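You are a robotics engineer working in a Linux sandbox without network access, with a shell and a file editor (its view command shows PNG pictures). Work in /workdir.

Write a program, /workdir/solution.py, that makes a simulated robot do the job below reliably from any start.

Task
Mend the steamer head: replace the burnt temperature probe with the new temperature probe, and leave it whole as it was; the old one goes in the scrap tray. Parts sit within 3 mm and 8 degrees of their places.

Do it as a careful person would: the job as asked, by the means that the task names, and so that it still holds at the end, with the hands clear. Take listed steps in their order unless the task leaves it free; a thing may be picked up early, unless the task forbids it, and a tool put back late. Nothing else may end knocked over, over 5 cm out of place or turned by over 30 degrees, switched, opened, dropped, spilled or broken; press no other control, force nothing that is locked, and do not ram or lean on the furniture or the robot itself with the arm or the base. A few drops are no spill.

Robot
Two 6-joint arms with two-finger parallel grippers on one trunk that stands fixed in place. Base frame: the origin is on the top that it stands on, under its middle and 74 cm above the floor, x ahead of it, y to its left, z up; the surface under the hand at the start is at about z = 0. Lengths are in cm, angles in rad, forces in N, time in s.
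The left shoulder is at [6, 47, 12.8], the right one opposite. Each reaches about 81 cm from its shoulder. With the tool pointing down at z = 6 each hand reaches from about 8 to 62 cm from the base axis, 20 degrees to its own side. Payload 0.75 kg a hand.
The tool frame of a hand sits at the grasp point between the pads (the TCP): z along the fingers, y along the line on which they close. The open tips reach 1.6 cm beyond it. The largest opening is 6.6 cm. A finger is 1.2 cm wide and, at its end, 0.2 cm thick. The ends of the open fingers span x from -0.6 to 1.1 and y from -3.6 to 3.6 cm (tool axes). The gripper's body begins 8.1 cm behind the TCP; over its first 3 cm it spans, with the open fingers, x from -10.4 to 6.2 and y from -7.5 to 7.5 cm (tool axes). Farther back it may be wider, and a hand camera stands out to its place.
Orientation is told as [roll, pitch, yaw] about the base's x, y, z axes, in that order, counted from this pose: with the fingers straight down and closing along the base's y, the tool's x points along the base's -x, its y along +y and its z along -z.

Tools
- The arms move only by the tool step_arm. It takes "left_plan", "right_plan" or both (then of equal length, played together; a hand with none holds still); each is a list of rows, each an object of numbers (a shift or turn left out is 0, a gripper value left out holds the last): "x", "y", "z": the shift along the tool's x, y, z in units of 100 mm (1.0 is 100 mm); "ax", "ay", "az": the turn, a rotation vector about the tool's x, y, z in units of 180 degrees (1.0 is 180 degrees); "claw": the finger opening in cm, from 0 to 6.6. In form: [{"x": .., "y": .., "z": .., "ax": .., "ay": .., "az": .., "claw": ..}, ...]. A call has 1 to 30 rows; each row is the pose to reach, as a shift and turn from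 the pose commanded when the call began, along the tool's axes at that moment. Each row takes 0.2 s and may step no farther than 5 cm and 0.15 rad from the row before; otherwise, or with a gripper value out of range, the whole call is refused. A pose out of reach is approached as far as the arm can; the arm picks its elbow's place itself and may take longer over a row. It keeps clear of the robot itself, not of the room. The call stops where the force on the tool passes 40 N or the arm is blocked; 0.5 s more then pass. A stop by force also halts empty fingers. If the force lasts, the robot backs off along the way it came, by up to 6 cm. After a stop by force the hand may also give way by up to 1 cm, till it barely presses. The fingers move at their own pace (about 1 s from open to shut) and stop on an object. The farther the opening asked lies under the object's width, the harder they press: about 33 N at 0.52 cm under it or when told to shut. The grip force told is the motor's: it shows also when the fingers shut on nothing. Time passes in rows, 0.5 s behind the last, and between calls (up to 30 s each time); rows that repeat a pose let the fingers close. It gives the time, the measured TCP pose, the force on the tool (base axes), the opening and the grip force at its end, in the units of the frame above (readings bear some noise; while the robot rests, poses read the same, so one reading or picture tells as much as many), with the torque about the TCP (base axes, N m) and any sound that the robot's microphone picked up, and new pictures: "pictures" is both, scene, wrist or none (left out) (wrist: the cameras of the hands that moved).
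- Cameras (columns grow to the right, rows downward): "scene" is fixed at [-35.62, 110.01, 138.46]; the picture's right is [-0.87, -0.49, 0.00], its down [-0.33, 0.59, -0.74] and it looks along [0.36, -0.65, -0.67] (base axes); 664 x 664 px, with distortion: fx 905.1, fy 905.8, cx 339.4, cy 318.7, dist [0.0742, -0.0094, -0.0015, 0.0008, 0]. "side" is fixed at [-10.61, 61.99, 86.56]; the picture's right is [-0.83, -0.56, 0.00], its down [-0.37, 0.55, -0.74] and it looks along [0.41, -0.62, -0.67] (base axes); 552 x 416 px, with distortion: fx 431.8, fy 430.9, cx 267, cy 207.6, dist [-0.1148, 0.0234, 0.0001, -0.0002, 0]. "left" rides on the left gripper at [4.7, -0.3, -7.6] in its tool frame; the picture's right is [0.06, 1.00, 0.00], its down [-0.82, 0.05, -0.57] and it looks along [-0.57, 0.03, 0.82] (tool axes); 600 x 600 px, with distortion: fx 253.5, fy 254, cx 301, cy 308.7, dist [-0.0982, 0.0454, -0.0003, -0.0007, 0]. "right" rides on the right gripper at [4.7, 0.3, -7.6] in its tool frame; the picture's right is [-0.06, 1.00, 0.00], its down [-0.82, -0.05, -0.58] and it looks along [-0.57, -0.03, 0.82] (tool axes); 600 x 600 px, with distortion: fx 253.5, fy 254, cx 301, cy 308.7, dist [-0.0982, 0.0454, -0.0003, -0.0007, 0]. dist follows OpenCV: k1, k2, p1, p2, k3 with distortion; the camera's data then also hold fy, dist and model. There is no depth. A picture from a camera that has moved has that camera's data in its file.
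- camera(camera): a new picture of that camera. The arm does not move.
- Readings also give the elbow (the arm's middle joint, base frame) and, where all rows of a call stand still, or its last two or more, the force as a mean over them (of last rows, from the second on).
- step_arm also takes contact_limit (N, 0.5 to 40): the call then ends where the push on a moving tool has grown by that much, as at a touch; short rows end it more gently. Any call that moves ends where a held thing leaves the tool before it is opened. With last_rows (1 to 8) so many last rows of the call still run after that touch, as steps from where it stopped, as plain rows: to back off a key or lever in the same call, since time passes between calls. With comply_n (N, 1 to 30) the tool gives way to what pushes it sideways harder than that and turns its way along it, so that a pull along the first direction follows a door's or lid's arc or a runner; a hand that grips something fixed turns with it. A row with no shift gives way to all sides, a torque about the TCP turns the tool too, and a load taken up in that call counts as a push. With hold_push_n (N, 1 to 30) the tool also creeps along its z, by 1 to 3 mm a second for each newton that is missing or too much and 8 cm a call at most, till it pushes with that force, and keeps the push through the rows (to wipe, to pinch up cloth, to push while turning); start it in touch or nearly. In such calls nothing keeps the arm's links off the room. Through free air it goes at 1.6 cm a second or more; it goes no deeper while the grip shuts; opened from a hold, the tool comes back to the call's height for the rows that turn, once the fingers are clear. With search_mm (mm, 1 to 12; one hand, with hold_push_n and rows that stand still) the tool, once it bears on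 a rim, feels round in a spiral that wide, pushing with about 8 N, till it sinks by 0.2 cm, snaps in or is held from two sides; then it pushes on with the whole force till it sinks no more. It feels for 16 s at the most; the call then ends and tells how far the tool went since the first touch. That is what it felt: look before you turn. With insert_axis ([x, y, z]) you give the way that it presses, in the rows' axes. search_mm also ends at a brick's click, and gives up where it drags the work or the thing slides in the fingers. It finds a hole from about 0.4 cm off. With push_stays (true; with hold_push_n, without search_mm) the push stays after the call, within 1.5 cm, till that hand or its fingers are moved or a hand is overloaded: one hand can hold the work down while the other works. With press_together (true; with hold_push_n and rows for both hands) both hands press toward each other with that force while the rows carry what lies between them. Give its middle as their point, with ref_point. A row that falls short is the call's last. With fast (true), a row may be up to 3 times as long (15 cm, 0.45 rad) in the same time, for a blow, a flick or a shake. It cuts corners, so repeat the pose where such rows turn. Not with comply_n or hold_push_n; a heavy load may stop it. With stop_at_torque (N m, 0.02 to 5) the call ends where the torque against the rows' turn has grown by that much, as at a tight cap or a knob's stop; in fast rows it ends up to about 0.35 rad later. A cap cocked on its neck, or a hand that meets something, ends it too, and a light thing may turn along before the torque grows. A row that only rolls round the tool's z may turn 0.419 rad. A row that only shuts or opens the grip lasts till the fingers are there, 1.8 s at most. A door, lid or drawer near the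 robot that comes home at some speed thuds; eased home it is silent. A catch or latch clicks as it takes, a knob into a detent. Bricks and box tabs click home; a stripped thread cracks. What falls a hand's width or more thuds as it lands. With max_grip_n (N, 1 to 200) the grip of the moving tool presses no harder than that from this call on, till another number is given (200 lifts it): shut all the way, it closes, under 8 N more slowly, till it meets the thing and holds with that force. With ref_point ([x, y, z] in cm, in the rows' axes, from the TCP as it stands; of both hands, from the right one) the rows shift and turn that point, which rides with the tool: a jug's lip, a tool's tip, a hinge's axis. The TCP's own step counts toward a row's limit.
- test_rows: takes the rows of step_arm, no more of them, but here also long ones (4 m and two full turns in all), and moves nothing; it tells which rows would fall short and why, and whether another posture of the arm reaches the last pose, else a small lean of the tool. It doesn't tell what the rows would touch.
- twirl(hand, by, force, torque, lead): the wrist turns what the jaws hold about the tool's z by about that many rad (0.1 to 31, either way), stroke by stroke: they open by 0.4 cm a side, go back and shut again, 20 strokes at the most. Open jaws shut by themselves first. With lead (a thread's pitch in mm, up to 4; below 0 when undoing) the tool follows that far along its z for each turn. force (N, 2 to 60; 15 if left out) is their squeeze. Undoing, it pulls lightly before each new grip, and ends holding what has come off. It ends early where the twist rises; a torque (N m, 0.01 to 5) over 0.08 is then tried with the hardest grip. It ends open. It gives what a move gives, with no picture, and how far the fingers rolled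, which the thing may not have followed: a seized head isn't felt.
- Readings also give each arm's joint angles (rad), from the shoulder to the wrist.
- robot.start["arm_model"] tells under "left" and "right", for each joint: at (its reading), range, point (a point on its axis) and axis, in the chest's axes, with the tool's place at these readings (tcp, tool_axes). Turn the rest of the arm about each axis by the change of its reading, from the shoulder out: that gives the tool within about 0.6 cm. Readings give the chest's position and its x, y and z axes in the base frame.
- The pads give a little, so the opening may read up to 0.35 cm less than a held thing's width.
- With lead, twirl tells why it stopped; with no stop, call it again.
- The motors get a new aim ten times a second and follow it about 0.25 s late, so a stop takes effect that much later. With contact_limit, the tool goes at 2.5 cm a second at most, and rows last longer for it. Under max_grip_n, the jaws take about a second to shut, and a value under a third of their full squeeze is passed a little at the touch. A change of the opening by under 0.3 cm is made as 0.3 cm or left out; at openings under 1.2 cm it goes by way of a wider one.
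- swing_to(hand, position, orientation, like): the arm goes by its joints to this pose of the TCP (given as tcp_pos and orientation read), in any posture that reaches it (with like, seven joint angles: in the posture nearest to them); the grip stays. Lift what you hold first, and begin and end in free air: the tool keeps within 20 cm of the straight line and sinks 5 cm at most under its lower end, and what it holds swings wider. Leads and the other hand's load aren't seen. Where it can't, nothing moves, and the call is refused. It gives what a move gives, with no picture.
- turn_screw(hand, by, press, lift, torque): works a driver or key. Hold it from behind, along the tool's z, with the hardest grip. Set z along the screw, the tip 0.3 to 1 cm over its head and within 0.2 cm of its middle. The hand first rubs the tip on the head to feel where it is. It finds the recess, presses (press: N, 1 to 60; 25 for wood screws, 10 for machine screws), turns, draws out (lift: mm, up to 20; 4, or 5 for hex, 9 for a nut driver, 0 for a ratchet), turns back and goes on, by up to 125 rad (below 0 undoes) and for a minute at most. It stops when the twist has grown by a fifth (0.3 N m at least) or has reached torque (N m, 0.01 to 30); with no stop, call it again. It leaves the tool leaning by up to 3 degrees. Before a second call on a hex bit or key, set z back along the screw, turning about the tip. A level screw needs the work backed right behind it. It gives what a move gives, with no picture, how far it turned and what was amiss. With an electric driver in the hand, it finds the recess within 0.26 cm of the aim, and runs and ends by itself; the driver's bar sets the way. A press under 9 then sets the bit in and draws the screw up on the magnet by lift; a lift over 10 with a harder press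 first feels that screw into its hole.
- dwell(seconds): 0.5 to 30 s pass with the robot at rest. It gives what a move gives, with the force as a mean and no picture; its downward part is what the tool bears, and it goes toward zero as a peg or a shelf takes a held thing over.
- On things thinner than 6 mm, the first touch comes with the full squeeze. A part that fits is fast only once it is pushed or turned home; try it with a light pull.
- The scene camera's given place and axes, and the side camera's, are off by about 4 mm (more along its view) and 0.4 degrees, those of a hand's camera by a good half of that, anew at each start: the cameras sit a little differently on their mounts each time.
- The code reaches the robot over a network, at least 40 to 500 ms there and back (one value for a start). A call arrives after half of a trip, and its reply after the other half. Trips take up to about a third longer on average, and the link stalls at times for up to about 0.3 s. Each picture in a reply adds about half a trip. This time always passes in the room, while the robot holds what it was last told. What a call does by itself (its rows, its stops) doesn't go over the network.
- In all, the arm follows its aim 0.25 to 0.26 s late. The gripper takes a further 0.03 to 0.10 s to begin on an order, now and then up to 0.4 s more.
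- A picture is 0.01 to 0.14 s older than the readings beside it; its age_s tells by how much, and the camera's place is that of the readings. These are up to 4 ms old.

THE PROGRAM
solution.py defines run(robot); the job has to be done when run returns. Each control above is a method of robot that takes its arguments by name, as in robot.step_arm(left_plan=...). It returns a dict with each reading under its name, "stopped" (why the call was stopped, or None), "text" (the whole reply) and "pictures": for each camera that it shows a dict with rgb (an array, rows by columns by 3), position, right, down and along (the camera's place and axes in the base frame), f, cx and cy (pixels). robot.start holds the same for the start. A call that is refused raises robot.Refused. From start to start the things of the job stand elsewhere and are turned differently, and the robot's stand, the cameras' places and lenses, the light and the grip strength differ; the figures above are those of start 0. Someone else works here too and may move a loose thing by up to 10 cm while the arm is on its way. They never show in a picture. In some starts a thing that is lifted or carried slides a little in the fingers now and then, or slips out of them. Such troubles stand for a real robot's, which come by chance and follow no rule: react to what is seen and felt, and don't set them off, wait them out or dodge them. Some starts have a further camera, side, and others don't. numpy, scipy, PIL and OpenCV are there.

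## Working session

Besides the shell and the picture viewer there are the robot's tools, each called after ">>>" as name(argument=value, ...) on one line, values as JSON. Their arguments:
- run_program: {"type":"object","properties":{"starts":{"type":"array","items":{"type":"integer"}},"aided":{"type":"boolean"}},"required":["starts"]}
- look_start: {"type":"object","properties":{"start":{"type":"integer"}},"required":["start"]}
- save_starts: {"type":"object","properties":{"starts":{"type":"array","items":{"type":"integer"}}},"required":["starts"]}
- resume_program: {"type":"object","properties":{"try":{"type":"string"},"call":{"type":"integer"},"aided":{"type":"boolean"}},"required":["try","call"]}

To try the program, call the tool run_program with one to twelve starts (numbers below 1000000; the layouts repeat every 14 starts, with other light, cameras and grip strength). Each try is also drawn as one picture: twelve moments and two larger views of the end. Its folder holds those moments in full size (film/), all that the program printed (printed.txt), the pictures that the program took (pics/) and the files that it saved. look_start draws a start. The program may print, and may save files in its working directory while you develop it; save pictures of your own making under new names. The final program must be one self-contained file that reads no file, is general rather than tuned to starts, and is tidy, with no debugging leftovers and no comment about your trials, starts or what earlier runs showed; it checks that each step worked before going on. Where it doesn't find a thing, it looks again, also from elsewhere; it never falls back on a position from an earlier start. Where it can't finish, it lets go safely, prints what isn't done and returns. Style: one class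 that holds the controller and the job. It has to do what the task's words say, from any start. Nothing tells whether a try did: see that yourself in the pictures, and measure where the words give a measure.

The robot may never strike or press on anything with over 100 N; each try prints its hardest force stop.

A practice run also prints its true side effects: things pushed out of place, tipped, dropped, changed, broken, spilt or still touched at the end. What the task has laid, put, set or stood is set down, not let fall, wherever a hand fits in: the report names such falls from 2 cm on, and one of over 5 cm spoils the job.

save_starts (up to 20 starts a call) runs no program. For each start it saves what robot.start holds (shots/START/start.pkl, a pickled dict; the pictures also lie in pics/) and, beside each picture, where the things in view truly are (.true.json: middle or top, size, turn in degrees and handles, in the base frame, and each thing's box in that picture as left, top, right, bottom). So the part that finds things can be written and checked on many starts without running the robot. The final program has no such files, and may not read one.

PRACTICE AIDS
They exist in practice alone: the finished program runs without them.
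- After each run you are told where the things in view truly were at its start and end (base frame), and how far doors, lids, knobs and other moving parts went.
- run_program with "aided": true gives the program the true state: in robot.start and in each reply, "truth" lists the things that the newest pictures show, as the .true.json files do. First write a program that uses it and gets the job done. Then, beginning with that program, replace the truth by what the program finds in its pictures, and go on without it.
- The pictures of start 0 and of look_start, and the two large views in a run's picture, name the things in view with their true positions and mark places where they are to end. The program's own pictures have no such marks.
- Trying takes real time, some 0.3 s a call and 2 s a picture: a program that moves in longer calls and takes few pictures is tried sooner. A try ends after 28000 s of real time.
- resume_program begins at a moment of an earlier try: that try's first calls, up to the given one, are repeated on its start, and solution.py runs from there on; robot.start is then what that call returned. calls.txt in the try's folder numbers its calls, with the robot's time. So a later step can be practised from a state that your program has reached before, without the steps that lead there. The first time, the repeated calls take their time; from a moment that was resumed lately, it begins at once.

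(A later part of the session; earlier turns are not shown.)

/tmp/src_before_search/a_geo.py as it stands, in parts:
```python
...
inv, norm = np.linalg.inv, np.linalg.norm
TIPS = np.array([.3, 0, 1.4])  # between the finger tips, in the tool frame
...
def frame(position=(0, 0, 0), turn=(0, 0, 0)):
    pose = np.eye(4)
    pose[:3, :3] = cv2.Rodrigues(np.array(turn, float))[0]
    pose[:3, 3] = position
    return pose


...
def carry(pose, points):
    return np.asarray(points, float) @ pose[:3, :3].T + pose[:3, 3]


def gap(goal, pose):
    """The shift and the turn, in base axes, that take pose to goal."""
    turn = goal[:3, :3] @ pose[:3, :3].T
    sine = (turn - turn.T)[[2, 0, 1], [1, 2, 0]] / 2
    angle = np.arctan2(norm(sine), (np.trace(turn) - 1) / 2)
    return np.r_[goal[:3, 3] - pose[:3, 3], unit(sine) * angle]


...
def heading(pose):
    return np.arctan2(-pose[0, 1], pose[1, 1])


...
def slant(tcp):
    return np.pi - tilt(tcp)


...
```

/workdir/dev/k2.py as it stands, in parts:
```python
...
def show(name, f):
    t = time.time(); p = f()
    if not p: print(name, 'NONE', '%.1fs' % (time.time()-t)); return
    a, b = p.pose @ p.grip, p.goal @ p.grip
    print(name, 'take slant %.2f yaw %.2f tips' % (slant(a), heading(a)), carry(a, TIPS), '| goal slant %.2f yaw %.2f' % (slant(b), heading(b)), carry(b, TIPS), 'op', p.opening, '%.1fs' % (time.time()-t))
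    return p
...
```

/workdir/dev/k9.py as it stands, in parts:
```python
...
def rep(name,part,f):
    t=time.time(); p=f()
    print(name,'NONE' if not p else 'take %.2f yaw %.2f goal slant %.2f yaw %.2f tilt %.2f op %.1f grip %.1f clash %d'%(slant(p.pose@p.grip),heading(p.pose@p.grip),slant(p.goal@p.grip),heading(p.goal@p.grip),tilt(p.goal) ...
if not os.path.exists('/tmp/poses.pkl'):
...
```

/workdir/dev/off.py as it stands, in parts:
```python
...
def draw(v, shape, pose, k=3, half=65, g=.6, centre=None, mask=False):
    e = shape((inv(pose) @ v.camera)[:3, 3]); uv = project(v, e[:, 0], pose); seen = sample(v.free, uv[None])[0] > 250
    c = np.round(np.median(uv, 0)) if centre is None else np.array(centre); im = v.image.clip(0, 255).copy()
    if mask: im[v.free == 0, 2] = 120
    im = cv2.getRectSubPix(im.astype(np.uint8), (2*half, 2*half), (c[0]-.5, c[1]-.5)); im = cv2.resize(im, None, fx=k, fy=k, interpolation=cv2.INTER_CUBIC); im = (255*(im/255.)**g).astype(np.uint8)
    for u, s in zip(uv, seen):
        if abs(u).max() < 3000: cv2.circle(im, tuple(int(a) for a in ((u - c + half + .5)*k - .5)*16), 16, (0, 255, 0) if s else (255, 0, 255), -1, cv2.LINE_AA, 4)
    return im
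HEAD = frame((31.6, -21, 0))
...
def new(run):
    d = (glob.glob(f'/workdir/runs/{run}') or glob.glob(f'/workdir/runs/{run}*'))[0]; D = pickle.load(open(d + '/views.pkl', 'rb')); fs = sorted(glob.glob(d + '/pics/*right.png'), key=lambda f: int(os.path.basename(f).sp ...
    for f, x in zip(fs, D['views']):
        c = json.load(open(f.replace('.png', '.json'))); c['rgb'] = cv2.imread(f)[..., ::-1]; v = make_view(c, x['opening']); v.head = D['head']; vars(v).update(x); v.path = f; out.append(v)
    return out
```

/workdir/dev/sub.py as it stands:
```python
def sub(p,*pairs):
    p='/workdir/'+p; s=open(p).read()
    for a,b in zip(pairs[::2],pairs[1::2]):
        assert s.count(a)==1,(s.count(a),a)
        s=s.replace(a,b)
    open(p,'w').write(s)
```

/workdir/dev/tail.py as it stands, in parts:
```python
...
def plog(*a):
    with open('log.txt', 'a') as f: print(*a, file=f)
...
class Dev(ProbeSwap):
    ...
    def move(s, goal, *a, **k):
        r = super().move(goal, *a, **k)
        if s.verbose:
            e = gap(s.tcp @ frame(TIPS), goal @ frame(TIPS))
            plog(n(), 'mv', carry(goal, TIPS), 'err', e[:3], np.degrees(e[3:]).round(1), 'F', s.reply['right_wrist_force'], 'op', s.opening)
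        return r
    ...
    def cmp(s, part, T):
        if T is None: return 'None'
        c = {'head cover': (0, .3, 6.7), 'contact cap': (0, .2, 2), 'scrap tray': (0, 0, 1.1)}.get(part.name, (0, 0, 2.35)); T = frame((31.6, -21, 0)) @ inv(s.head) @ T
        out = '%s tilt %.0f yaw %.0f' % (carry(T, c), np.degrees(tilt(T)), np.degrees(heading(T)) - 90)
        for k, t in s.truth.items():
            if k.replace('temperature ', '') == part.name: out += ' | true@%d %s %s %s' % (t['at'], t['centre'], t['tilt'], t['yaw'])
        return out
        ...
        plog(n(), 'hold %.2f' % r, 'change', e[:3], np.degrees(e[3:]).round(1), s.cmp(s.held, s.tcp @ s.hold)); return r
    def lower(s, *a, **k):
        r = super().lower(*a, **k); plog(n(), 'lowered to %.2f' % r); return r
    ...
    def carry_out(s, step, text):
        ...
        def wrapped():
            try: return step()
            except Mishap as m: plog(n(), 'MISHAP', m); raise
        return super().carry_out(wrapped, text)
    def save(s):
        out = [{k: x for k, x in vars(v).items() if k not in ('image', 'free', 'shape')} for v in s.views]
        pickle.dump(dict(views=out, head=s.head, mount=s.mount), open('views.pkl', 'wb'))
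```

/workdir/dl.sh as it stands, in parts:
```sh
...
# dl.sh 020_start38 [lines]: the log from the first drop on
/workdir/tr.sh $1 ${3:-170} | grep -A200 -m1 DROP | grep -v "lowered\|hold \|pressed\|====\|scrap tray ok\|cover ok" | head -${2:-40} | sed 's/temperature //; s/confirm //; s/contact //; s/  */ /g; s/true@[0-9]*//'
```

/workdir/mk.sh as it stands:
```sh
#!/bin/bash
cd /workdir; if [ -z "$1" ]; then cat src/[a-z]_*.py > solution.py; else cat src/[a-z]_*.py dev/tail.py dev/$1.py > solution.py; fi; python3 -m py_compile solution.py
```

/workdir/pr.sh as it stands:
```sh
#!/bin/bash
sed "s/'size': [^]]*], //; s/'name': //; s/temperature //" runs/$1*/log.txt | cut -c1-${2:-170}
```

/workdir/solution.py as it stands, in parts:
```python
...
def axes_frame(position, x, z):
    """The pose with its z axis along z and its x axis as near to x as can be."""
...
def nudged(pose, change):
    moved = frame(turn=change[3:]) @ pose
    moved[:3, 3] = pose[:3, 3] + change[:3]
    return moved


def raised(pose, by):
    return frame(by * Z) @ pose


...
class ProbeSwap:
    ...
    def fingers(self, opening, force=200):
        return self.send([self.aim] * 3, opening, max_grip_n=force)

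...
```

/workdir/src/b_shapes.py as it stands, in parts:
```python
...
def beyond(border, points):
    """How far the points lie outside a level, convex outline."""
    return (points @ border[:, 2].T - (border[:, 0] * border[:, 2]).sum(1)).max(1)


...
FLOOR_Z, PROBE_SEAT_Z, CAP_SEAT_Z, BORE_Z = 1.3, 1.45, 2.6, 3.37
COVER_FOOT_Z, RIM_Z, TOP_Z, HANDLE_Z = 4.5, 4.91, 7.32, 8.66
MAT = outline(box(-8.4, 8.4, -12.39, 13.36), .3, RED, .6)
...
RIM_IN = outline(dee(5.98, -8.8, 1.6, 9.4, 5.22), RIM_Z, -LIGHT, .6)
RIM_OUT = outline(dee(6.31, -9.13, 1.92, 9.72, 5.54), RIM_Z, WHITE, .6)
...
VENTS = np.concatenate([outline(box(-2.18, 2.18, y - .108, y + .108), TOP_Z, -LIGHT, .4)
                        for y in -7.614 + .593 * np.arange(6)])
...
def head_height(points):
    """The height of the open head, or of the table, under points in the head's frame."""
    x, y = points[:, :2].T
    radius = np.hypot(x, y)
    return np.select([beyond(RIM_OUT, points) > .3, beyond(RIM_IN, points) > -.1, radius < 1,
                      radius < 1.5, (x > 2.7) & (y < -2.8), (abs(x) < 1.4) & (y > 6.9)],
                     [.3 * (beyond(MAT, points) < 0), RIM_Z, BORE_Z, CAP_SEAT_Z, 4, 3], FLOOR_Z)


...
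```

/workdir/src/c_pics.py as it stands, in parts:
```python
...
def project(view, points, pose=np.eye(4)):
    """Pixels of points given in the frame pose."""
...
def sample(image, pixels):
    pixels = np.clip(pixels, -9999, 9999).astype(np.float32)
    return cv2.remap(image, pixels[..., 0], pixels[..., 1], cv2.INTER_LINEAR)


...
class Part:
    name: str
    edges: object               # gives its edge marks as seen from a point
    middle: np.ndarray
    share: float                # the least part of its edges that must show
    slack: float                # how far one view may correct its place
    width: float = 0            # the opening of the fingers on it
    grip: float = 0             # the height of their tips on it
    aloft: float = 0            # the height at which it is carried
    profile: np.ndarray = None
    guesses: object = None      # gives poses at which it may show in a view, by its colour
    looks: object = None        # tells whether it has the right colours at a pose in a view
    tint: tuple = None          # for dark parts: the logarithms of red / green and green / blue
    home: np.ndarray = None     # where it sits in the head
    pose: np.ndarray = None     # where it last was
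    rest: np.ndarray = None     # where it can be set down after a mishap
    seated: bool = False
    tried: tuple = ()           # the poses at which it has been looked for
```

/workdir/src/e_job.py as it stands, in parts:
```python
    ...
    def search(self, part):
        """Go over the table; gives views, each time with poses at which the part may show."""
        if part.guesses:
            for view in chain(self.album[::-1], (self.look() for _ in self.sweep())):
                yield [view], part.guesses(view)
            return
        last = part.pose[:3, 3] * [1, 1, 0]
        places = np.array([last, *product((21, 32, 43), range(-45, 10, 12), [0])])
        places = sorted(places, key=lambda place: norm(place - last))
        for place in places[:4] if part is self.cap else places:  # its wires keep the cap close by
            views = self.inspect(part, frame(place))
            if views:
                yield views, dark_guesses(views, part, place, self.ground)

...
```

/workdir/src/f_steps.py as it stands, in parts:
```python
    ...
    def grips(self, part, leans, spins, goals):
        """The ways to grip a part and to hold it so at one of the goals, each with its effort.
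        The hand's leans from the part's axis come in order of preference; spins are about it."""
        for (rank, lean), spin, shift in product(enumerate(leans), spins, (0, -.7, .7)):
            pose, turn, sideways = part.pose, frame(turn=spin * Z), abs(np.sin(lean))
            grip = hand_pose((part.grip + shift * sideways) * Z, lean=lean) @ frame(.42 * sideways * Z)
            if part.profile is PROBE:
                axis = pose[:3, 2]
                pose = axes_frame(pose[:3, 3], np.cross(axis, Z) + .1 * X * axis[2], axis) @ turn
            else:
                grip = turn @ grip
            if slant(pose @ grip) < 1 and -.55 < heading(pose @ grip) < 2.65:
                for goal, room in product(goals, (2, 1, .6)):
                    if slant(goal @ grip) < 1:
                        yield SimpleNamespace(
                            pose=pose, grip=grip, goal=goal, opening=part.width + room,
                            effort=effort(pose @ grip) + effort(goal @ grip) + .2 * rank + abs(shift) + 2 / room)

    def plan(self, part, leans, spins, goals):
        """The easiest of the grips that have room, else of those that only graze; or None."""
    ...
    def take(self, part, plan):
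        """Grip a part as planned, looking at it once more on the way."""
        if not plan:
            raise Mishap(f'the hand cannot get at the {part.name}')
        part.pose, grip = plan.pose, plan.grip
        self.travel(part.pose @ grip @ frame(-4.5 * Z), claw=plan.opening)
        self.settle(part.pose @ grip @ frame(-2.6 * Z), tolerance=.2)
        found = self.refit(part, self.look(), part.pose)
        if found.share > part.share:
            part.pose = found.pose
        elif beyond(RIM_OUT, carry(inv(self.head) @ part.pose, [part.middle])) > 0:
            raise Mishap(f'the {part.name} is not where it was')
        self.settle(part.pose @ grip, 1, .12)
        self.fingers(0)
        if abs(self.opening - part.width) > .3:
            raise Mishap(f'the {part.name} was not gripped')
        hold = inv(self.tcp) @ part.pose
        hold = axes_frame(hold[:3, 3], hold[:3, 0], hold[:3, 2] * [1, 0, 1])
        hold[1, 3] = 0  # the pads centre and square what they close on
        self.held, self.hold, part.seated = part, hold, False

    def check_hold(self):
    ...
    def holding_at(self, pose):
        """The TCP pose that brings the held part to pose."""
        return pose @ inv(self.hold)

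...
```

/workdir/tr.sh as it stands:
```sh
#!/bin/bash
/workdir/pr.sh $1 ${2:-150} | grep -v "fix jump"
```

View /workdir/runs/021_start40/film.png

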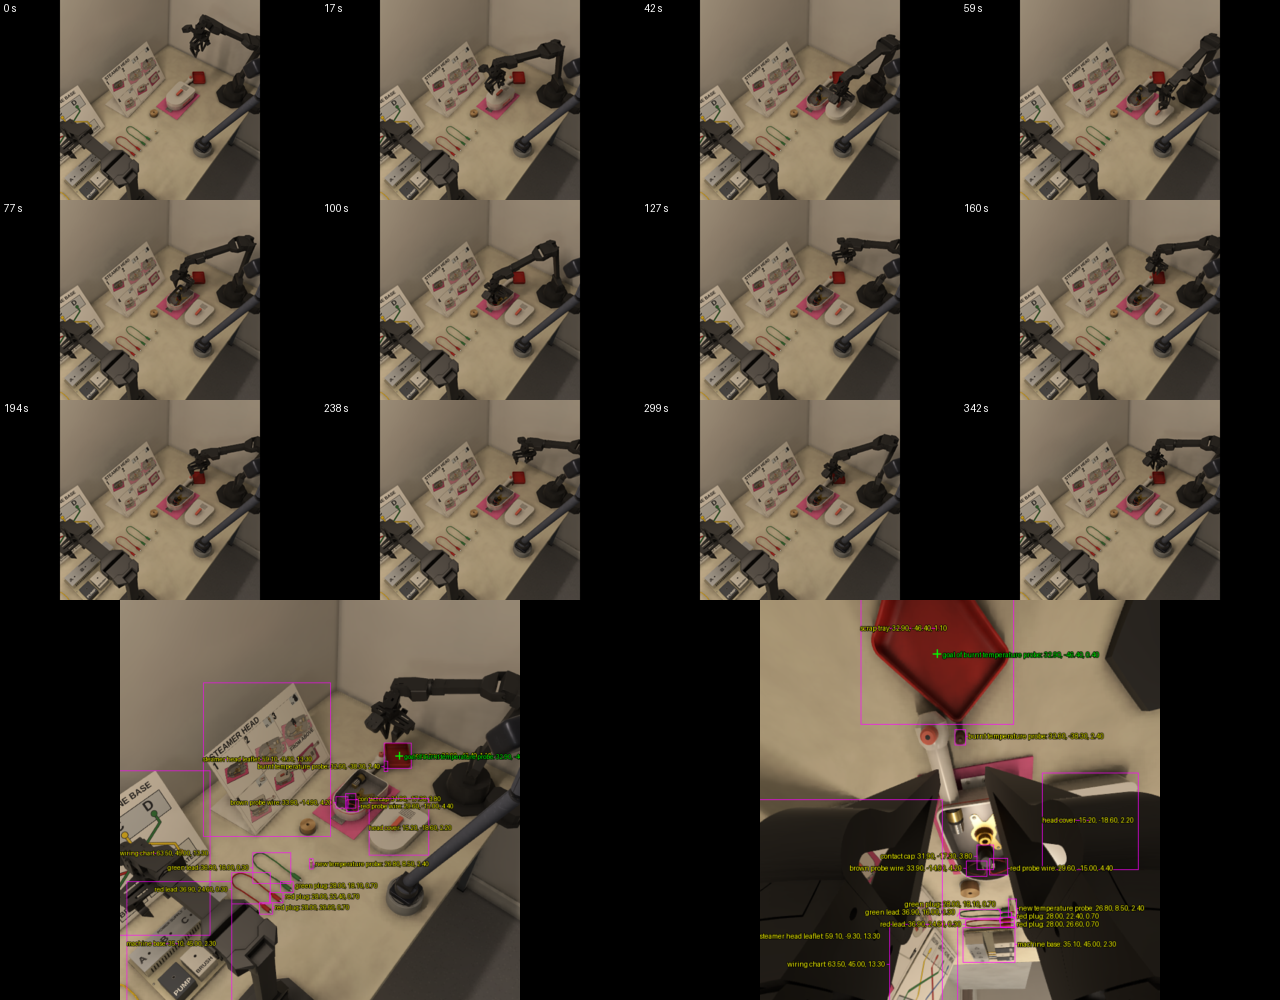

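```bash
cd /workdir/dev && cat > t1.py <<'EOF'
from off import *
V=new('021_start40'); ims=[]
W=[v for v in V if v.n in (104,106,115,117)]
for v in W[:2]:
  for z in (2.5,5):
    s=18; xs=np.arange(-6,9,1/s); ys=np.arange(-22,-4,1/s); P=np.stack(np.broadcast_arrays(xs[None],ys[:,None],z),-1)
    im=sample(v.image,project(v,P,v.head)).clip(0,255).astype(np.uint8)
    for x in range(-6,9):
        for y in range(-22,-4): cv2.circle(im,(int((x+6)*s),int((y+22)*s)),2 if x%5==0 and y%5==0 else 0,(0,255,0),-1)
    cv2.putText(im,'n%d z%.1f'%(v.n,z),(2,14),0,.5,(255,255,0)); ims.append(im)
show(ims,4)
EOF
python3 t1.py
```

```text
(no output)
```

View /tmp/m.png

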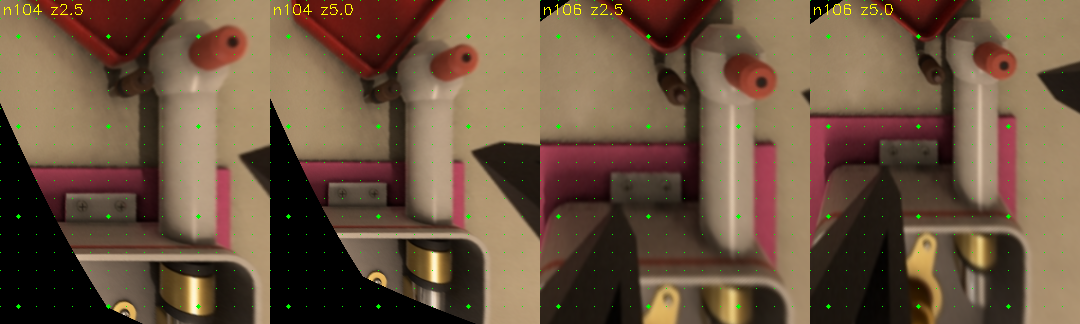

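```bash
cd /workdir/dev && python3 - <<'EOF'
from sub import sub
sub('src/b_shapes.py',
"""    return np.select([beyond(RIM_OUT, points) > .3, beyond(RIM_IN, points) > -.1, radius < 1,
                      radius < 1.5, (x > 2.7) & (y < -2.8), (abs(x) < 1.4) & (y > 6.9)],
                     [.3 * (beyond(MAT, points) < 0), RIM_Z, BORE_Z, CAP_SEAT_Z, 4, 3], FLOOR_Z)""",
"""    regions = [((abs(x - 4.25) < 1.8) & (abs(y + 15) < 5.7), 5),        # the hose stub
               (beyond(MAT, points) > 0, 0), (beyond(RIM_OUT, points) > .3, .3),
               (beyond(RIM_IN, points) > -.1, RIM_Z), (radius < 1, BORE_Z), (radius < 1.5, CAP_SEAT_Z),
               ((x > 2.7) & (y < -2.8), 4), ((abs(x) < 1.4) & (y > 6.9), 3)]  # the inlet, the terminal
    return np.select(*zip(*regions), FLOOR_Z)""")
sub('src/c_pics.py',
"""    tried: tuple = ()           # the poses at which it has been looked for
""",
"""    tried: tuple = ()           # the poses at which it has been looked for
    misses: tuple = ()          # the poses of the hand at which it could not be gripped
""")
sub('src/f_steps.py',
"""            if slant(pose @ grip) < 1 and -.55 < heading(pose @ grip) < 2.65:
                for goal, room in product(goals, (2, 1, .6)):
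                    if slant(goal @ grip) < 1:
                        yield SimpleNamespace(
                            pose=pose, grip=grip, goal=goal, opening=part.width + room,
                            effort=effort(pose @ grip) + effort(goal @ grip) + .2 * rank + abs(shift) + 2 / room)
""",
"""            tcp = pose @ grip
            if slant(tcp) < 1 and -.55 < heading(tcp) < 2.65:
                misses = sum(norm(gap(tcp, miss) / np.repeat((1.2, .5), 3)) < 1 for miss in part.misses)
                cost = effort(tcp) + .2 * rank + abs(shift) + 3 * misses
                for goal, room in product(goals, (2, 1, .6)):
                    if slant(goal @ grip) < 1:
                        yield SimpleNamespace(pose=pose, grip=grip, goal=goal, opening=part.width + room,
                                              effort=cost + effort(goal @ grip) + 2 / room)
""",
"""        part.pose, grip = plan.pose, plan.grip
""",
"""        part.pose, grip = plan.pose, plan.grip
        part.misses += (part.pose @ grip,)
""",
"""        self.held, self.hold, part.seated = part, hold, False
""",
"""        self.held, self.hold, part.seated, part.misses = part, hold, False, ()
""")
EOF
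cd ..; ./tr.sh 021_start42 170 | sed -n '/press on the contact cap/,$p' | sed 's/temperature //; s/confirm //; s/contact //; s/  */ /g; s/None stopped in.*limit//' | head -30
```

```text
204 ==== press on the cap t 385.9
210 cap ok [0.63, 0.6] [ 31.75 -17.23 3.78] tilt 22 yaw -92 | true@210 [31.8, -17.1, 3.8] 23 -91.0
217 taken cap 2.0 slant 0.39 yaw 1.54 [ 31.75 -17.24 3.78] tilt 22 yaw -91 | true@217 [31.9, -17.1, 3.8] 23 -91.0
221 DROP cap [ 31.71 -18.24 9.11] tilt 0 
223 MISHAP a part slipped out of the fingers
230 cap NO [0.22, 0.23] [ 31.71 -18.03 3.3 ] tilt 0 yaw -89 | true@230 [33.5, -18.5, 2.8] 98 87.0
236 cap NO [0.21, 0.21] [ 31.6 -20.8 4.6] tilt 0 yaw -90 | true@236 [33.5, -18.5, 2.8] 98 87.0
246 cap ok [0.62, 0.6] [ 33.46 -18.49 2.7 ] tilt 97 yaw 87 | true@246 [33.5, -18.5, 2.8] 98 87.0
255 MISHAP the cap was not gripped
258 !! t 504.0 None stopped in row 7 (right hand): the held thing left the tool; the commanded pose is now the at [ 33.19 -18.23 10.9 ]
265 cap NO [0.25, 0.23] [ 33.4 -18.48 2.7 ] tilt 97 yaw 85 | true@265 [33.6, -19.2, 2.8] 98 59.0
365 cap NO [0.24, 0.29] [37.21 -0.37 0.58] tilt 106 yaw 3 | true@362 [33.6, -19.2, 2.8] 98 59.0
371 cap NO [0.28, 0.34] [ 17.88 -29.03 1.39] tilt 51 yaw -144 | true@371 [33.6, -19.2, 2.8] 98 59.0
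377 cap NO [0.34, 0.28] [ 30.99 -31.1 1.04] tilt 100 yaw -69 | true@377 [33.6, -19.2, 2.8] 98 59.0
383 cap NO [0.25, 0.28] [ 35.9 -39.79 2.75] tilt 62 yaw 20 | true@380 [33.6, -19.2, 2.8] 98 59.0
389 cap ok [0.46, 0.41] [ 50.11 -18.2 2.98] tilt 35 yaw -127 | true@389 [33.6, -19.2, 2.8] 98 59.0
396 MISHAP the cap is not where it was
404 cap NO [0.36, 0.4] [ 50.11 -18.2 2.98] tilt 35 yaw -127 | true@404 [33.6, -19.2, 2.8] 98 59.0
414 cap ok [0.45, 0.4] [ 52.09 -15.72 1.88] tilt 93 yaw -29 | true@414 [33.6, -19.2, 2.8] 98 59.0
421 MISHAP the cap is not where it was
429 cap NO [0.21, 0.23] [ 52.09 -15.72 1.88] tilt 93 yaw -29 | true@429 [33.6, -19.2, 2.8] 98 59.0
475 cap ok [0.64, 0.59] [ 33.62 -19.2 2.67] tilt 96 yaw 50 | true@475 [33.6, -19.2, 2.8] 98 59.0
482 !! t 1270.6  at 42 N (the reading at [ 35.98 -20.95 6.29]
482 MISHAP the hand met something on its way
490 cap ok [0.61, 0.59] [ 33.62 -19.22 2.69] tilt 96 yaw 51 | true@490 [33.6, -19.2, 2.8] 98 59.0
497 !! t 1298.2  at 44 N (the reading at [ 35.81 -20.98 6.23]
497 MISHAP the hand met something on its way
504 cap ok [0.53, 0.6] [ 33.6 -19.42 2.93] tilt 97 yaw 58 | true@504 [33.6, -19.2, 2.8] 98 59.0
506 !! t 1318.0  at 43 N (the reading at [ 33.9 -21.26 6.25]
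506 MISHAP the hand met something on its way
```

```bash
cd /workdir/dev && cat > t2.py <<'EOF'
from off import *
ims=[]
for run,ns in (('021_start42',(244,246,253,265)),('021_start38',(196,198,201,210))):
    V=new(run); print([(v.n,v.opening) for v in V if ns[0]<=v.n<=ns[-1]])
    for n in ns:
        v=max((v for v in V if v.n<=n),key=lambda v:v.n); q=carry(v.head@inv(HEAD),(33.5,-18.5,2.8))
        im=draw(v,lambda e:VENTS[:1],frame((0,0,-99)),k=1,half=130,g=.7,centre=np.round(project(v,q))); cv2.putText(im,str(v.n),(2,14),0,.5,(255,255,0)); ims.append(im)
        print(v.n,carry(frame((31.6,-21,0))@inv(v.head)@v.tcp,TIPS),'slant %.2f yaw %.2f'%(slant(v.tcp),heading(v.tcp)))
show(ims,4)
EOF
python3 t2.py; cd ..; ./tr.sh 021_start38 170 | grep -B2 -A3 "not gripped" | cut -c1-150
```

```text
[(244, 6.6), (246, 6.6), (249, 4.0), (263, 6.55), (265, 6.55)]
244 [ 33.71 -18.71   9.16] slant 0.26 yaw 0.08
246 [ 33.32 -18.45   9.02] slant 0.26 yaw 1.49
249 [ 33.28 -18.41   4.78] slant 0.10 yaw 1.83
265 [ 33.21 -18.23   8.98] slant 0.25 yaw 1.50
[(197, 6.6), (200, 6.6), (202, 6.6), (205, 6.6), (207, 6.6), (210, 3.09)]
195 [ 31.69 -16.94   9.01] slant 0.26 yaw 0.16
197 [ 31.21 -16.53   9.15] slant 0.26 yaw 1.57
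200 [ 23.68 -44.08  14.17] slant 0.01 yaw -0.52
210 [ 31.71 -21.08   6.82] slant 0.00 yaw 1.55
292 confirm contact cap NO [0.14, 0.23] [ 31.59 -17.48   3.3 ] tilt 0 yaw -89 | true@292 [30.8, -17.7, 2.8] 98 21.0
392 confirm contact cap ok [0.55, 0.46] [ 30.86 -17.66   2.68] tilt 97 yaw 29 | true@392 [30.8, -17.7, 2.8] 98 21.0
397 MISHAP the contact cap was not gripped
400 !! t 1213.7 None stopped in row 7 (right hand): the held thing left the tool; the commanded pose is now the at [ 31.18 -18.09  10.93]
407 confirm contact cap NO [0.21, 0.24] [ 30.86 -17.66   2.68] tilt 97 yaw 29 | true@407 [32.8, -18.0, 2.7] 98 23.0
507 confirm contact cap ok [0.59, 0.46] [ 33.03 -17.97   2.71] tilt 96 yaw -230 | true@507 [32.8, -18.0, 2.7] 98 23.0
```

View /tmp/m.png

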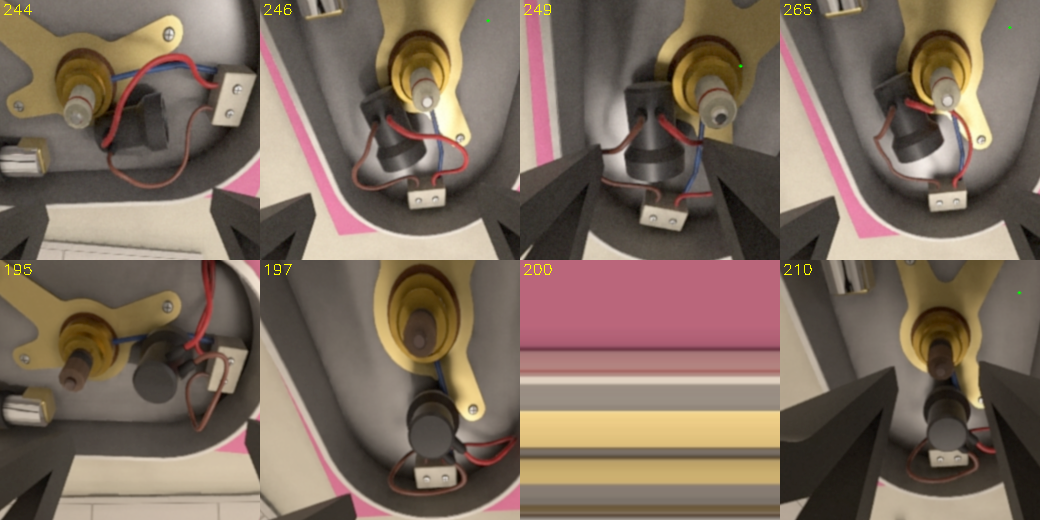

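```bash
cd /workdir/dev && python3 - <<'EOF'
from sub import sub
sub('src/f_steps.py',
"""        if abs(self.opening - part.width) > .3:
            raise Mishap""",
"""        if abs(self.opening - part.width) > .3:
            self.fingers(plan.opening)
            raise Mishap""")
sub('src/e_job.py', "places[:4] if part", "places[:3] if part")
sub('dev/tail.py', "    def lower(s, *a, **k):", """    def fingers(s, opening, *a):
        r = super().fingers(opening, *a)
        if opening == 0 and not s.held: s.shut = s.opening
        return r
    def lower(s, *a, **k):""", "plog(n(), 'MISHAP', m); raise", "plog(n(), 'MISHAP', m, getattr(s, 'shut', '') if 'gripped' in str(m) else ''); raise")
EOF
cat > x10.py <<'EOF'
class Drop(Dev):
    todo = []
    def bring(s, goal):
        if s.step not in s.todo: return super().bring(goal)
        s.todo.remove(s.step); part = s.held; u = s.rng.uniform(0, .9)
        pose = s.tcp @ s.hold
        if part is s.cap: s.move(s.holding_at(axes_frame(pose[:3, 3], pose[:3, 0], goal[:3, 2])), 2)
        a = s.tcp; g = gap(s.holding_at(raised(goal, part.aloft - goal[2, 3])), a)
        s.move(nudged(a, u * g)); s.held = None; plog(n(), 'DROP', part.name, s.cmp(part, s.tcp @ s.hold)[:30])
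        s.move(nudged(a, u * g), 1, claw=part.width + .9); s.held = part
        s.fingers(0); plog(n(), 'still held?')
    def scrap_old_probe(s): return True
    def fit_new_probe(s): return True
    def refit_cover(s): return True
def run(robot):
    s = Drop(robot); s.rng = np.random.default_rng(1 + int(abs(robot.start['right_joint angles'][1] * 1e3 + robot.start['pictures']['right']['f'] * 1e3)))
    s.todo = ['refit_cap']; plog('todo', s.todo)
    try: s.run()
    except Exception:
        import traceback; plog(traceback.format_exc()[-400:]); print('CRASH')
    finally: plog(n(), 'end t', s.reply['time']); s.save()
EOF
cd .. && ./mk.sh x10 && grep -c "end on\|misses" solution.py
```

```text
10
```

>>> run_program(starts=[1,2,4,6,8,10], aided=true)

```text
start 1: the program ran to its end; ended at 341 s after 177 calls; force stops 0; side effects: none; picture: runs/022_start1/film.png
truly, at the start (base frame, cm): new temperature probe middle [34.8, -3.2, 2.4], turned -6.0 degrees; head cover middle [31.6, -20.7, 6.7], turned -90.0 degrees; head scrap top [28.1, -43.3, 0.4], turned -86.0 degrees; machine base middle [35.1, 45.0, 2.3], turned -90.0 degrees; wiring chart middle [63.5, 45.0, 13.3], turned -90.0 degrees; red lead middle [36.9, 24.6, 0.3]; red plug middle [28.0, 26.6, 0.7], turned 90.0 degrees; red plug middle [28.0, 22.4, 0.7], turned 90.0 degrees; scrap tray middle [28.1, -43.3, 1.1], turned -86.0 degrees; green plug middle [28.0, 18.1, 0.7], turned 90.0 degrees; green lead middle [36.9, 16.0, 0.3]; green plug middle [28.0, 13.9, 0.7], turned 90.0 degrees; steamer head leaflet middle [59.1, -17.9, 13.3], turned -101.0 degrees
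truly, at the end (base frame, cm): new temperature probe middle [34.8, -3.2, 2.4], turned -6.0 degrees; contact cap middle [31.6, -20.8, 4.6], turned -90.0 degrees; head cover middle [15.2, -18.4, 2.2], turned -90.0 degrees; head scrap top [28.1, -43.3, 0.4], turned -86.0 degrees; red probe wire middle [29.6, -16.9, 3.8]; brown probe wire middle [33.7, -16.9, 3.7]; machine base middle [35.1, 45.0, 2.3], turned -90.0 degrees; wiring chart middle [63.5, 45.0, 13.3], turned -90.0 degrees; scrap tray middle [28.1, -43.3, 1.1], turned -86.0 degrees; steamer head leaflet middle [59.1, -17.9, 13.3], turned -101.0 degrees; probe holder middle [33.7, 4.0, 1.2], turned -89.0 degrees; red lead middle [36.9, 24.6, 0.3]; red plug middle [28.0, 26.6, 0.7], turned 90.0 degrees; red plug middle [28.0, 22.4, 0.7], turned 90.0 degrees; green plug middle [28.0, 18.1, 0.7], turned 90.0 degrees; green lead middle [36.9, 16.0, 0.3]
On the way to press on the contact cap: a part slipped out of the fingers.
The head is mended.

start 2: the program ran to its end; ended at 643 s after 298 calls; force stops 0; side effects: none; picture: runs/022_start2/film.png
truly, at the start (base frame, cm): new temperature probe middle [21.2, -1.0, 2.4], turned -82.0 degrees; head cover middle [31.6, -20.7, 6.7], turned -90.0 degrees; head scrap top [24.7, -41.6, 0.4], turned -83.0 degrees; machine base middle [35.1, 45.0, 2.3], turned -90.0 degrees; wiring chart middle [63.5, 45.0, 13.3], turned -90.0 degrees; red lead middle [36.9, 24.6, 0.3]; red plug middle [28.0, 26.6, 0.7], turned 90.0 degrees; scrap tray middle [24.7, -41.6, 1.1], turned -83.0 degrees; red plug middle [28.0, 22.4, 0.7], turned 90.0 degrees; steamer head leaflet middle [54.1, -29.1, 13.3], turned -102.0 degrees; green plug middle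 [28.0, 18.1, 0.7], turned 90.0 degrees; green lead middle [36.9, 16.0, 0.3]; green plug middle [28.0, 13.9, 0.7], turned 90.0 degrees
truly, at the end (base frame, cm): new temperature probe middle [21.2, -1.0, 2.4], turned -82.0 degrees; contact cap middle [31.6, -20.8, 4.6], turned -91.0 degrees; head cover middle [15.2, -18.5, 2.2], turned -90.0 degrees; head scrap top [24.7, -41.6, 0.4], turned -83.0 degrees; red probe wire middle [29.9, -17.2, 3.4]; brown probe wire middle [32.8, -17.6, 3.1]; machine base middle [35.1, 45.0, 2.3], turned -90.0 degrees; steamer head leaflet middle [54.1, -29.1, 13.3], turned -102.0 degrees; scrap tray middle [24.7, -41.6, 1.1], turned -83.0 degrees; wiring chart middle [63.5, 45.0, 13.3], turned -90.0 degrees; probe holder middle [38.2, 2.8, 1.2], turned -55.0 degrees; red lead middle [36.9, 24.6, 0.3]; red plug middle [28.0, 26.6, 0.7], turned 90.0 degrees; red plug middle [28.0, 22.4, 0.7], turned 90.0 degrees; green plug middle [28.0, 18.1, 0.7], turned 90.0 degrees; green lead middle [36.9, 16.0, 0.3]
On the way to press on the contact cap: a part slipped out of the fingers.
The head is mended.

start 4: the program ran to its end; ended at 908 s after 403 calls; force stops 4, the hardest at 51 N; side effects: none; picture: runs/022_start4/film.png
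truly, at the start (base frame, cm): new temperature probe middle [41.2, 6.6, 2.4], turned -79.0 degrees; head cover middle [31.6, -20.7, 6.7], turned -90.0 degrees; head scrap top [26.5, -44.4, 0.4], turned -53.0 degrees; machine base middle [35.1, 45.0, 2.3], turned -90.0 degrees; scrap tray middle [26.5, -44.4, 1.1], turned -53.0 degrees; wiring chart middle [63.5, 45.0, 13.3], turned -90.0 degrees; red lead middle [36.9, 24.5, 0.3]; red plug middle [28.0, 26.6, 0.7], turned 90.0 degrees; red plug middle [28.0, 22.4, 0.7], turned 90.0 degrees; steamer head leaflet middle [56.7, -18.2, 13.3], turned -91.0 degrees; green plug middle [28.0, 18.1, 0.7], turned 90.0 degrees; green lead middle [36.9, 16.0, 0.3]; green plug middle [28.0, 13.9, 0.7], turned 90.0 degrees
truly, at the end (base frame, cm): new temperature probe middle [41.2, 6.6, 2.4], turned -79.0 degrees; contact cap middle [30.2, -17.8, 2.7], turned 126.0 degrees; head cover middle [15.4, -18.5, 2.2], turned -90.0 degrees; burnt temperature probe middle [31.6, -21.0, 3.8], turned -160.0 degrees; head scrap top [26.5, -44.4, 0.4], turned -53.0 degrees; red probe wire middle [29.7, -16.6, 3.1]; brown probe wire middle [32.1, -17.6, 2.3]; probe holder middle [31.1, 0.3, 1.2], turned -108.0 degrees; steamer head leaflet middle [56.7, -18.2, 13.3], turned -91.0 degrees; machine base middle [35.1, 45.0, 2.3], turned -90.0 degrees; scrap tray middle [26.5, -44.4, 1.1], turned -53.0 degrees; wiring chart middle [63.5, 45.0, 13.3], turned -90.0 degrees; red lead middle [36.9, 24.5, 0.3]; green plug middle [28.0, 13.9, 0.7], turned 90.0 degrees; red plug middle [28.0, 26.6, 0.7], turned 90.0 degrees; green lead middle [36.9, 16.0, 0.3]
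On the way to press on the contact cap: a part slipped out of the fingers.
On the way to press on the contact cap: a part slipped out of the fingers.
On the way to press on the contact cap: a part slipped out of the fingers.
On the way to press on the contact cap: the contact cap was not gripped.
On the way to press on the contact cap: the contact cap was not gripped.
On the way to press on the contact cap: the hand met something on its way.
On the way to press on the contact cap: the contact cap was not gripped.
On the way to press on the contact cap: the hand met something on its way.
On the way to press on the contact cap: the hand met something on its way.
On the way to press on the contact cap: the contact cap was not gripped.
Not done: press on the contact cap; press on the cover

start 6: the program ran to its end; ended at 1095 s after 439 calls; force stops 2, the hardest at 41 N; side effects: none; picture: runs/022_start6/film.png
truly, at the start (base frame, cm): new temperature probe middle [42.5, -4.6, 2.4], turned 109.0 degrees; head cover middle [31.6, -20.7, 6.7], turned -90.0 degrees; head scrap top [25.5, -41.6, 0.4], turned -113.0 degrees; machine base middle [35.1, 45.0, 2.3], turned -90.0 degrees; scrap tray middle [25.5, -41.6, 1.1], turned -113.0 degrees; wiring chart middle [63.5, 45.0, 13.3], turned -90.0 degrees; steamer head leaflet middle [56.3, -25.3, 13.3], turned -91.0 degrees; red lead middle [36.9, 24.5, 0.3]; red plug middle [28.0, 26.6, 0.7], turned 90.0 degrees; red plug middle [28.0, 22.4, 0.7], turned 90.0 degrees; green plug middle [28.0, 18.1, 0.7], turned 90.0 degrees; green lead middle [36.9, 16.0, 0.3]; green plug middle [28.0, 13.9, 0.7], turned 90.0 degrees
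truly, at the end (base frame, cm): new temperature probe middle [42.5, -4.6, 2.4], turned 109.0 degrees; contact cap middle [31.6, -20.8, 4.6], turned -90.0 degrees; head cover middle [15.0, -18.5, 2.2], turned -90.0 degrees; head scrap top [25.5, -41.6, 0.4], turned -113.0 degrees; red probe wire middle [30.1, -17.1, 3.6]; brown probe wire middle [33.1, -17.3, 3.2]; steamer head leaflet middle [56.3, -25.3, 13.3], turned -91.0 degrees; scrap tray middle [25.5, -41.6, 1.1], turned -113.0 degrees; machine base middle [35.1, 45.0, 2.3], turned -90.0 degrees; probe holder middle [29.7, 3.6, 1.2], turned -55.0 degrees; wiring chart middle [63.5, 45.0, 13.3], turned -90.0 degrees; red lead middle [36.9, 24.5, 0.3]; red plug middle [28.0, 26.6, 0.7], turned 90.0 degrees; green plug middle [28.0, 13.9, 0.7], turned 90.0 degrees; red plug middle [28.0, 22.4, 0.7], turned 90.0 degrees; green lead middle [36.9, 16.0, 0.3]
On the way to press on the contact cap: a part slipped out of the fingers.
On the way to press on the contact cap: the hand met something on its way.
On the way to press on the contact cap: the hand met something on its way.
On the way to press on the contact cap: the contact cap was not found.
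The head is mended.

start 8: the program ran to its end; ended at 679 s after 300 calls; force stops 0; side effects: none; picture: runs/022_start8/film.png
truly, at the start (base frame, cm): new temperature probe middle [26.1, 7.0, 2.4], turned 12.0 degrees; head cover middle [31.6, -20.7, 6.7], turned -90.0 degrees; head scrap top [24.8, -42.8, 0.4], turned -104.0 degrees; machine base middle [35.1, 45.0, 2.3], turned -90.0 degrees; scrap tray middle [24.8, -42.8, 1.1], turned -104.0 degrees; wiring chart middle [63.5, 45.0, 13.3], turned -90.0 degrees; steamer head leaflet middle [55.1, -26.0, 13.3], turned -87.0 degrees; red lead middle [36.9, 24.5, 0.3]; red plug middle [28.0, 26.6, 0.7], turned 90.0 degrees; red plug middle [28.0, 22.4, 0.7], turned 90.0 degrees; green plug middle [28.0, 18.1, 0.7], turned 90.0 degrees; green lead middle [36.9, 16.0, 0.3]; green plug middle [28.0, 13.9, 0.7], turned 90.0 degrees
truly, at the end (base frame, cm): new temperature probe middle [26.1, 7.0, 2.4], turned 12.0 degrees; contact cap middle [31.6, -20.8, 4.6], turned -93.0 degrees; head cover middle [15.2, -18.3, 2.2], turned -90.0 degrees; head scrap top [24.8, -42.8, 0.4], turned -104.0 degrees; red probe wire middle [29.8, -17.1, 3.5]; brown probe wire middle [33.4, -17.3, 3.2]; machine base middle [35.1, 45.0, 2.3], turned -90.0 degrees; steamer head leaflet middle [55.1, -26.0, 13.3], turned -87.0 degrees; probe holder middle [27.1, -0.8, 1.2], turned -103.0 degrees; scrap tray middle [24.8, -42.8, 1.1], turned -104.0 degrees; wiring chart middle [63.5, 45.0, 13.3], turned -90.0 degrees; red lead middle [36.9, 24.5, 0.3]; red plug middle [28.0, 26.6, 0.7], turned 90.0 degrees; red plug middle [28.0, 22.4, 0.7], turned 90.0 degrees; green plug middle [28.0, 13.9,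 0.7], turned 90.0 degrees; green plug middle [28.0, 18.1, 0.7], turned 90.0 degrees
On the way to press on the contact cap: a part slipped out of the fingers.
The head is mended.

start 10: the program ran to its end; ended at 420 s after 190 calls; force stops 0; side effects: none; picture: runs/022_start10/film.png
truly, at the start (base frame, cm): new temperature probe middle [37.4, 0.1, 2.4], turned 154.0 degrees; head cover middle [31.6, -20.7, 6.7], turned -90.0 degrees; head scrap top [23.3, -44.0, 0.4], turned -100.0 degrees; machine base middle [35.1, 45.0, 2.3], turned -90.0 degrees; wiring chart middle [63.5, 45.0, 13.3], turned -90.0 degrees; scrap tray middle [23.3, -44.0, 1.1], turned -100.0 degrees; red lead middle [36.9, 24.6, 0.3]; red plug middle [28.0, 26.6, 0.7], turned 90.0 degrees; steamer head leaflet middle [56.7, -14.5, 13.3], turned -82.0 degrees; red plug middle [28.0, 22.4, 0.7], turned 90.0 degrees; green plug middle [28.0, 18.1, 0.7], turned 90.0 degrees; green lead middle [36.9, 16.0, 0.3]; green plug middle [28.0, 13.9, 0.7], turned 90.0 degrees
truly, at the end (base frame, cm): new temperature probe middle [37.4, 0.1, 2.4], turned 154.0 degrees; contact cap middle [31.6, -20.8, 4.6], turned -90.0 degrees; head cover middle [15.1, -18.3, 2.2], turned -90.0 degrees; head scrap top [23.3, -44.0, 0.4], turned -100.0 degrees; brown probe wire middle [33.7, -16.8, 3.9]; red probe wire middle [29.5, -16.8, 3.9]; steamer head leaflet middle [56.7, -14.5, 13.3], turned -82.0 degrees; machine base middle [35.1, 45.0, 2.3], turned -90.0 degrees; scrap tray middle [23.3, -44.0, 1.1], turned -100.0 degrees; probe holder middle [22.8, 3.3, 1.2], turned -66.0 degrees; wiring chart middle [63.5, 45.0, 13.3], turned -90.0 degrees; red lead middle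 [36.9, 24.6, 0.3]; red plug middle [28.0, 26.6, 0.7], turned 90.0 degrees; green plug middle [28.0, 13.9, 0.7], turned 90.0 degrees; red plug middle [28.0, 22.4, 0.7], turned 90.0 degrees; green lead middle [36.9, 16.0, 0.3]
On the way to press on the contact cap: a part slipped out of the fingers.
The head is mended.
```

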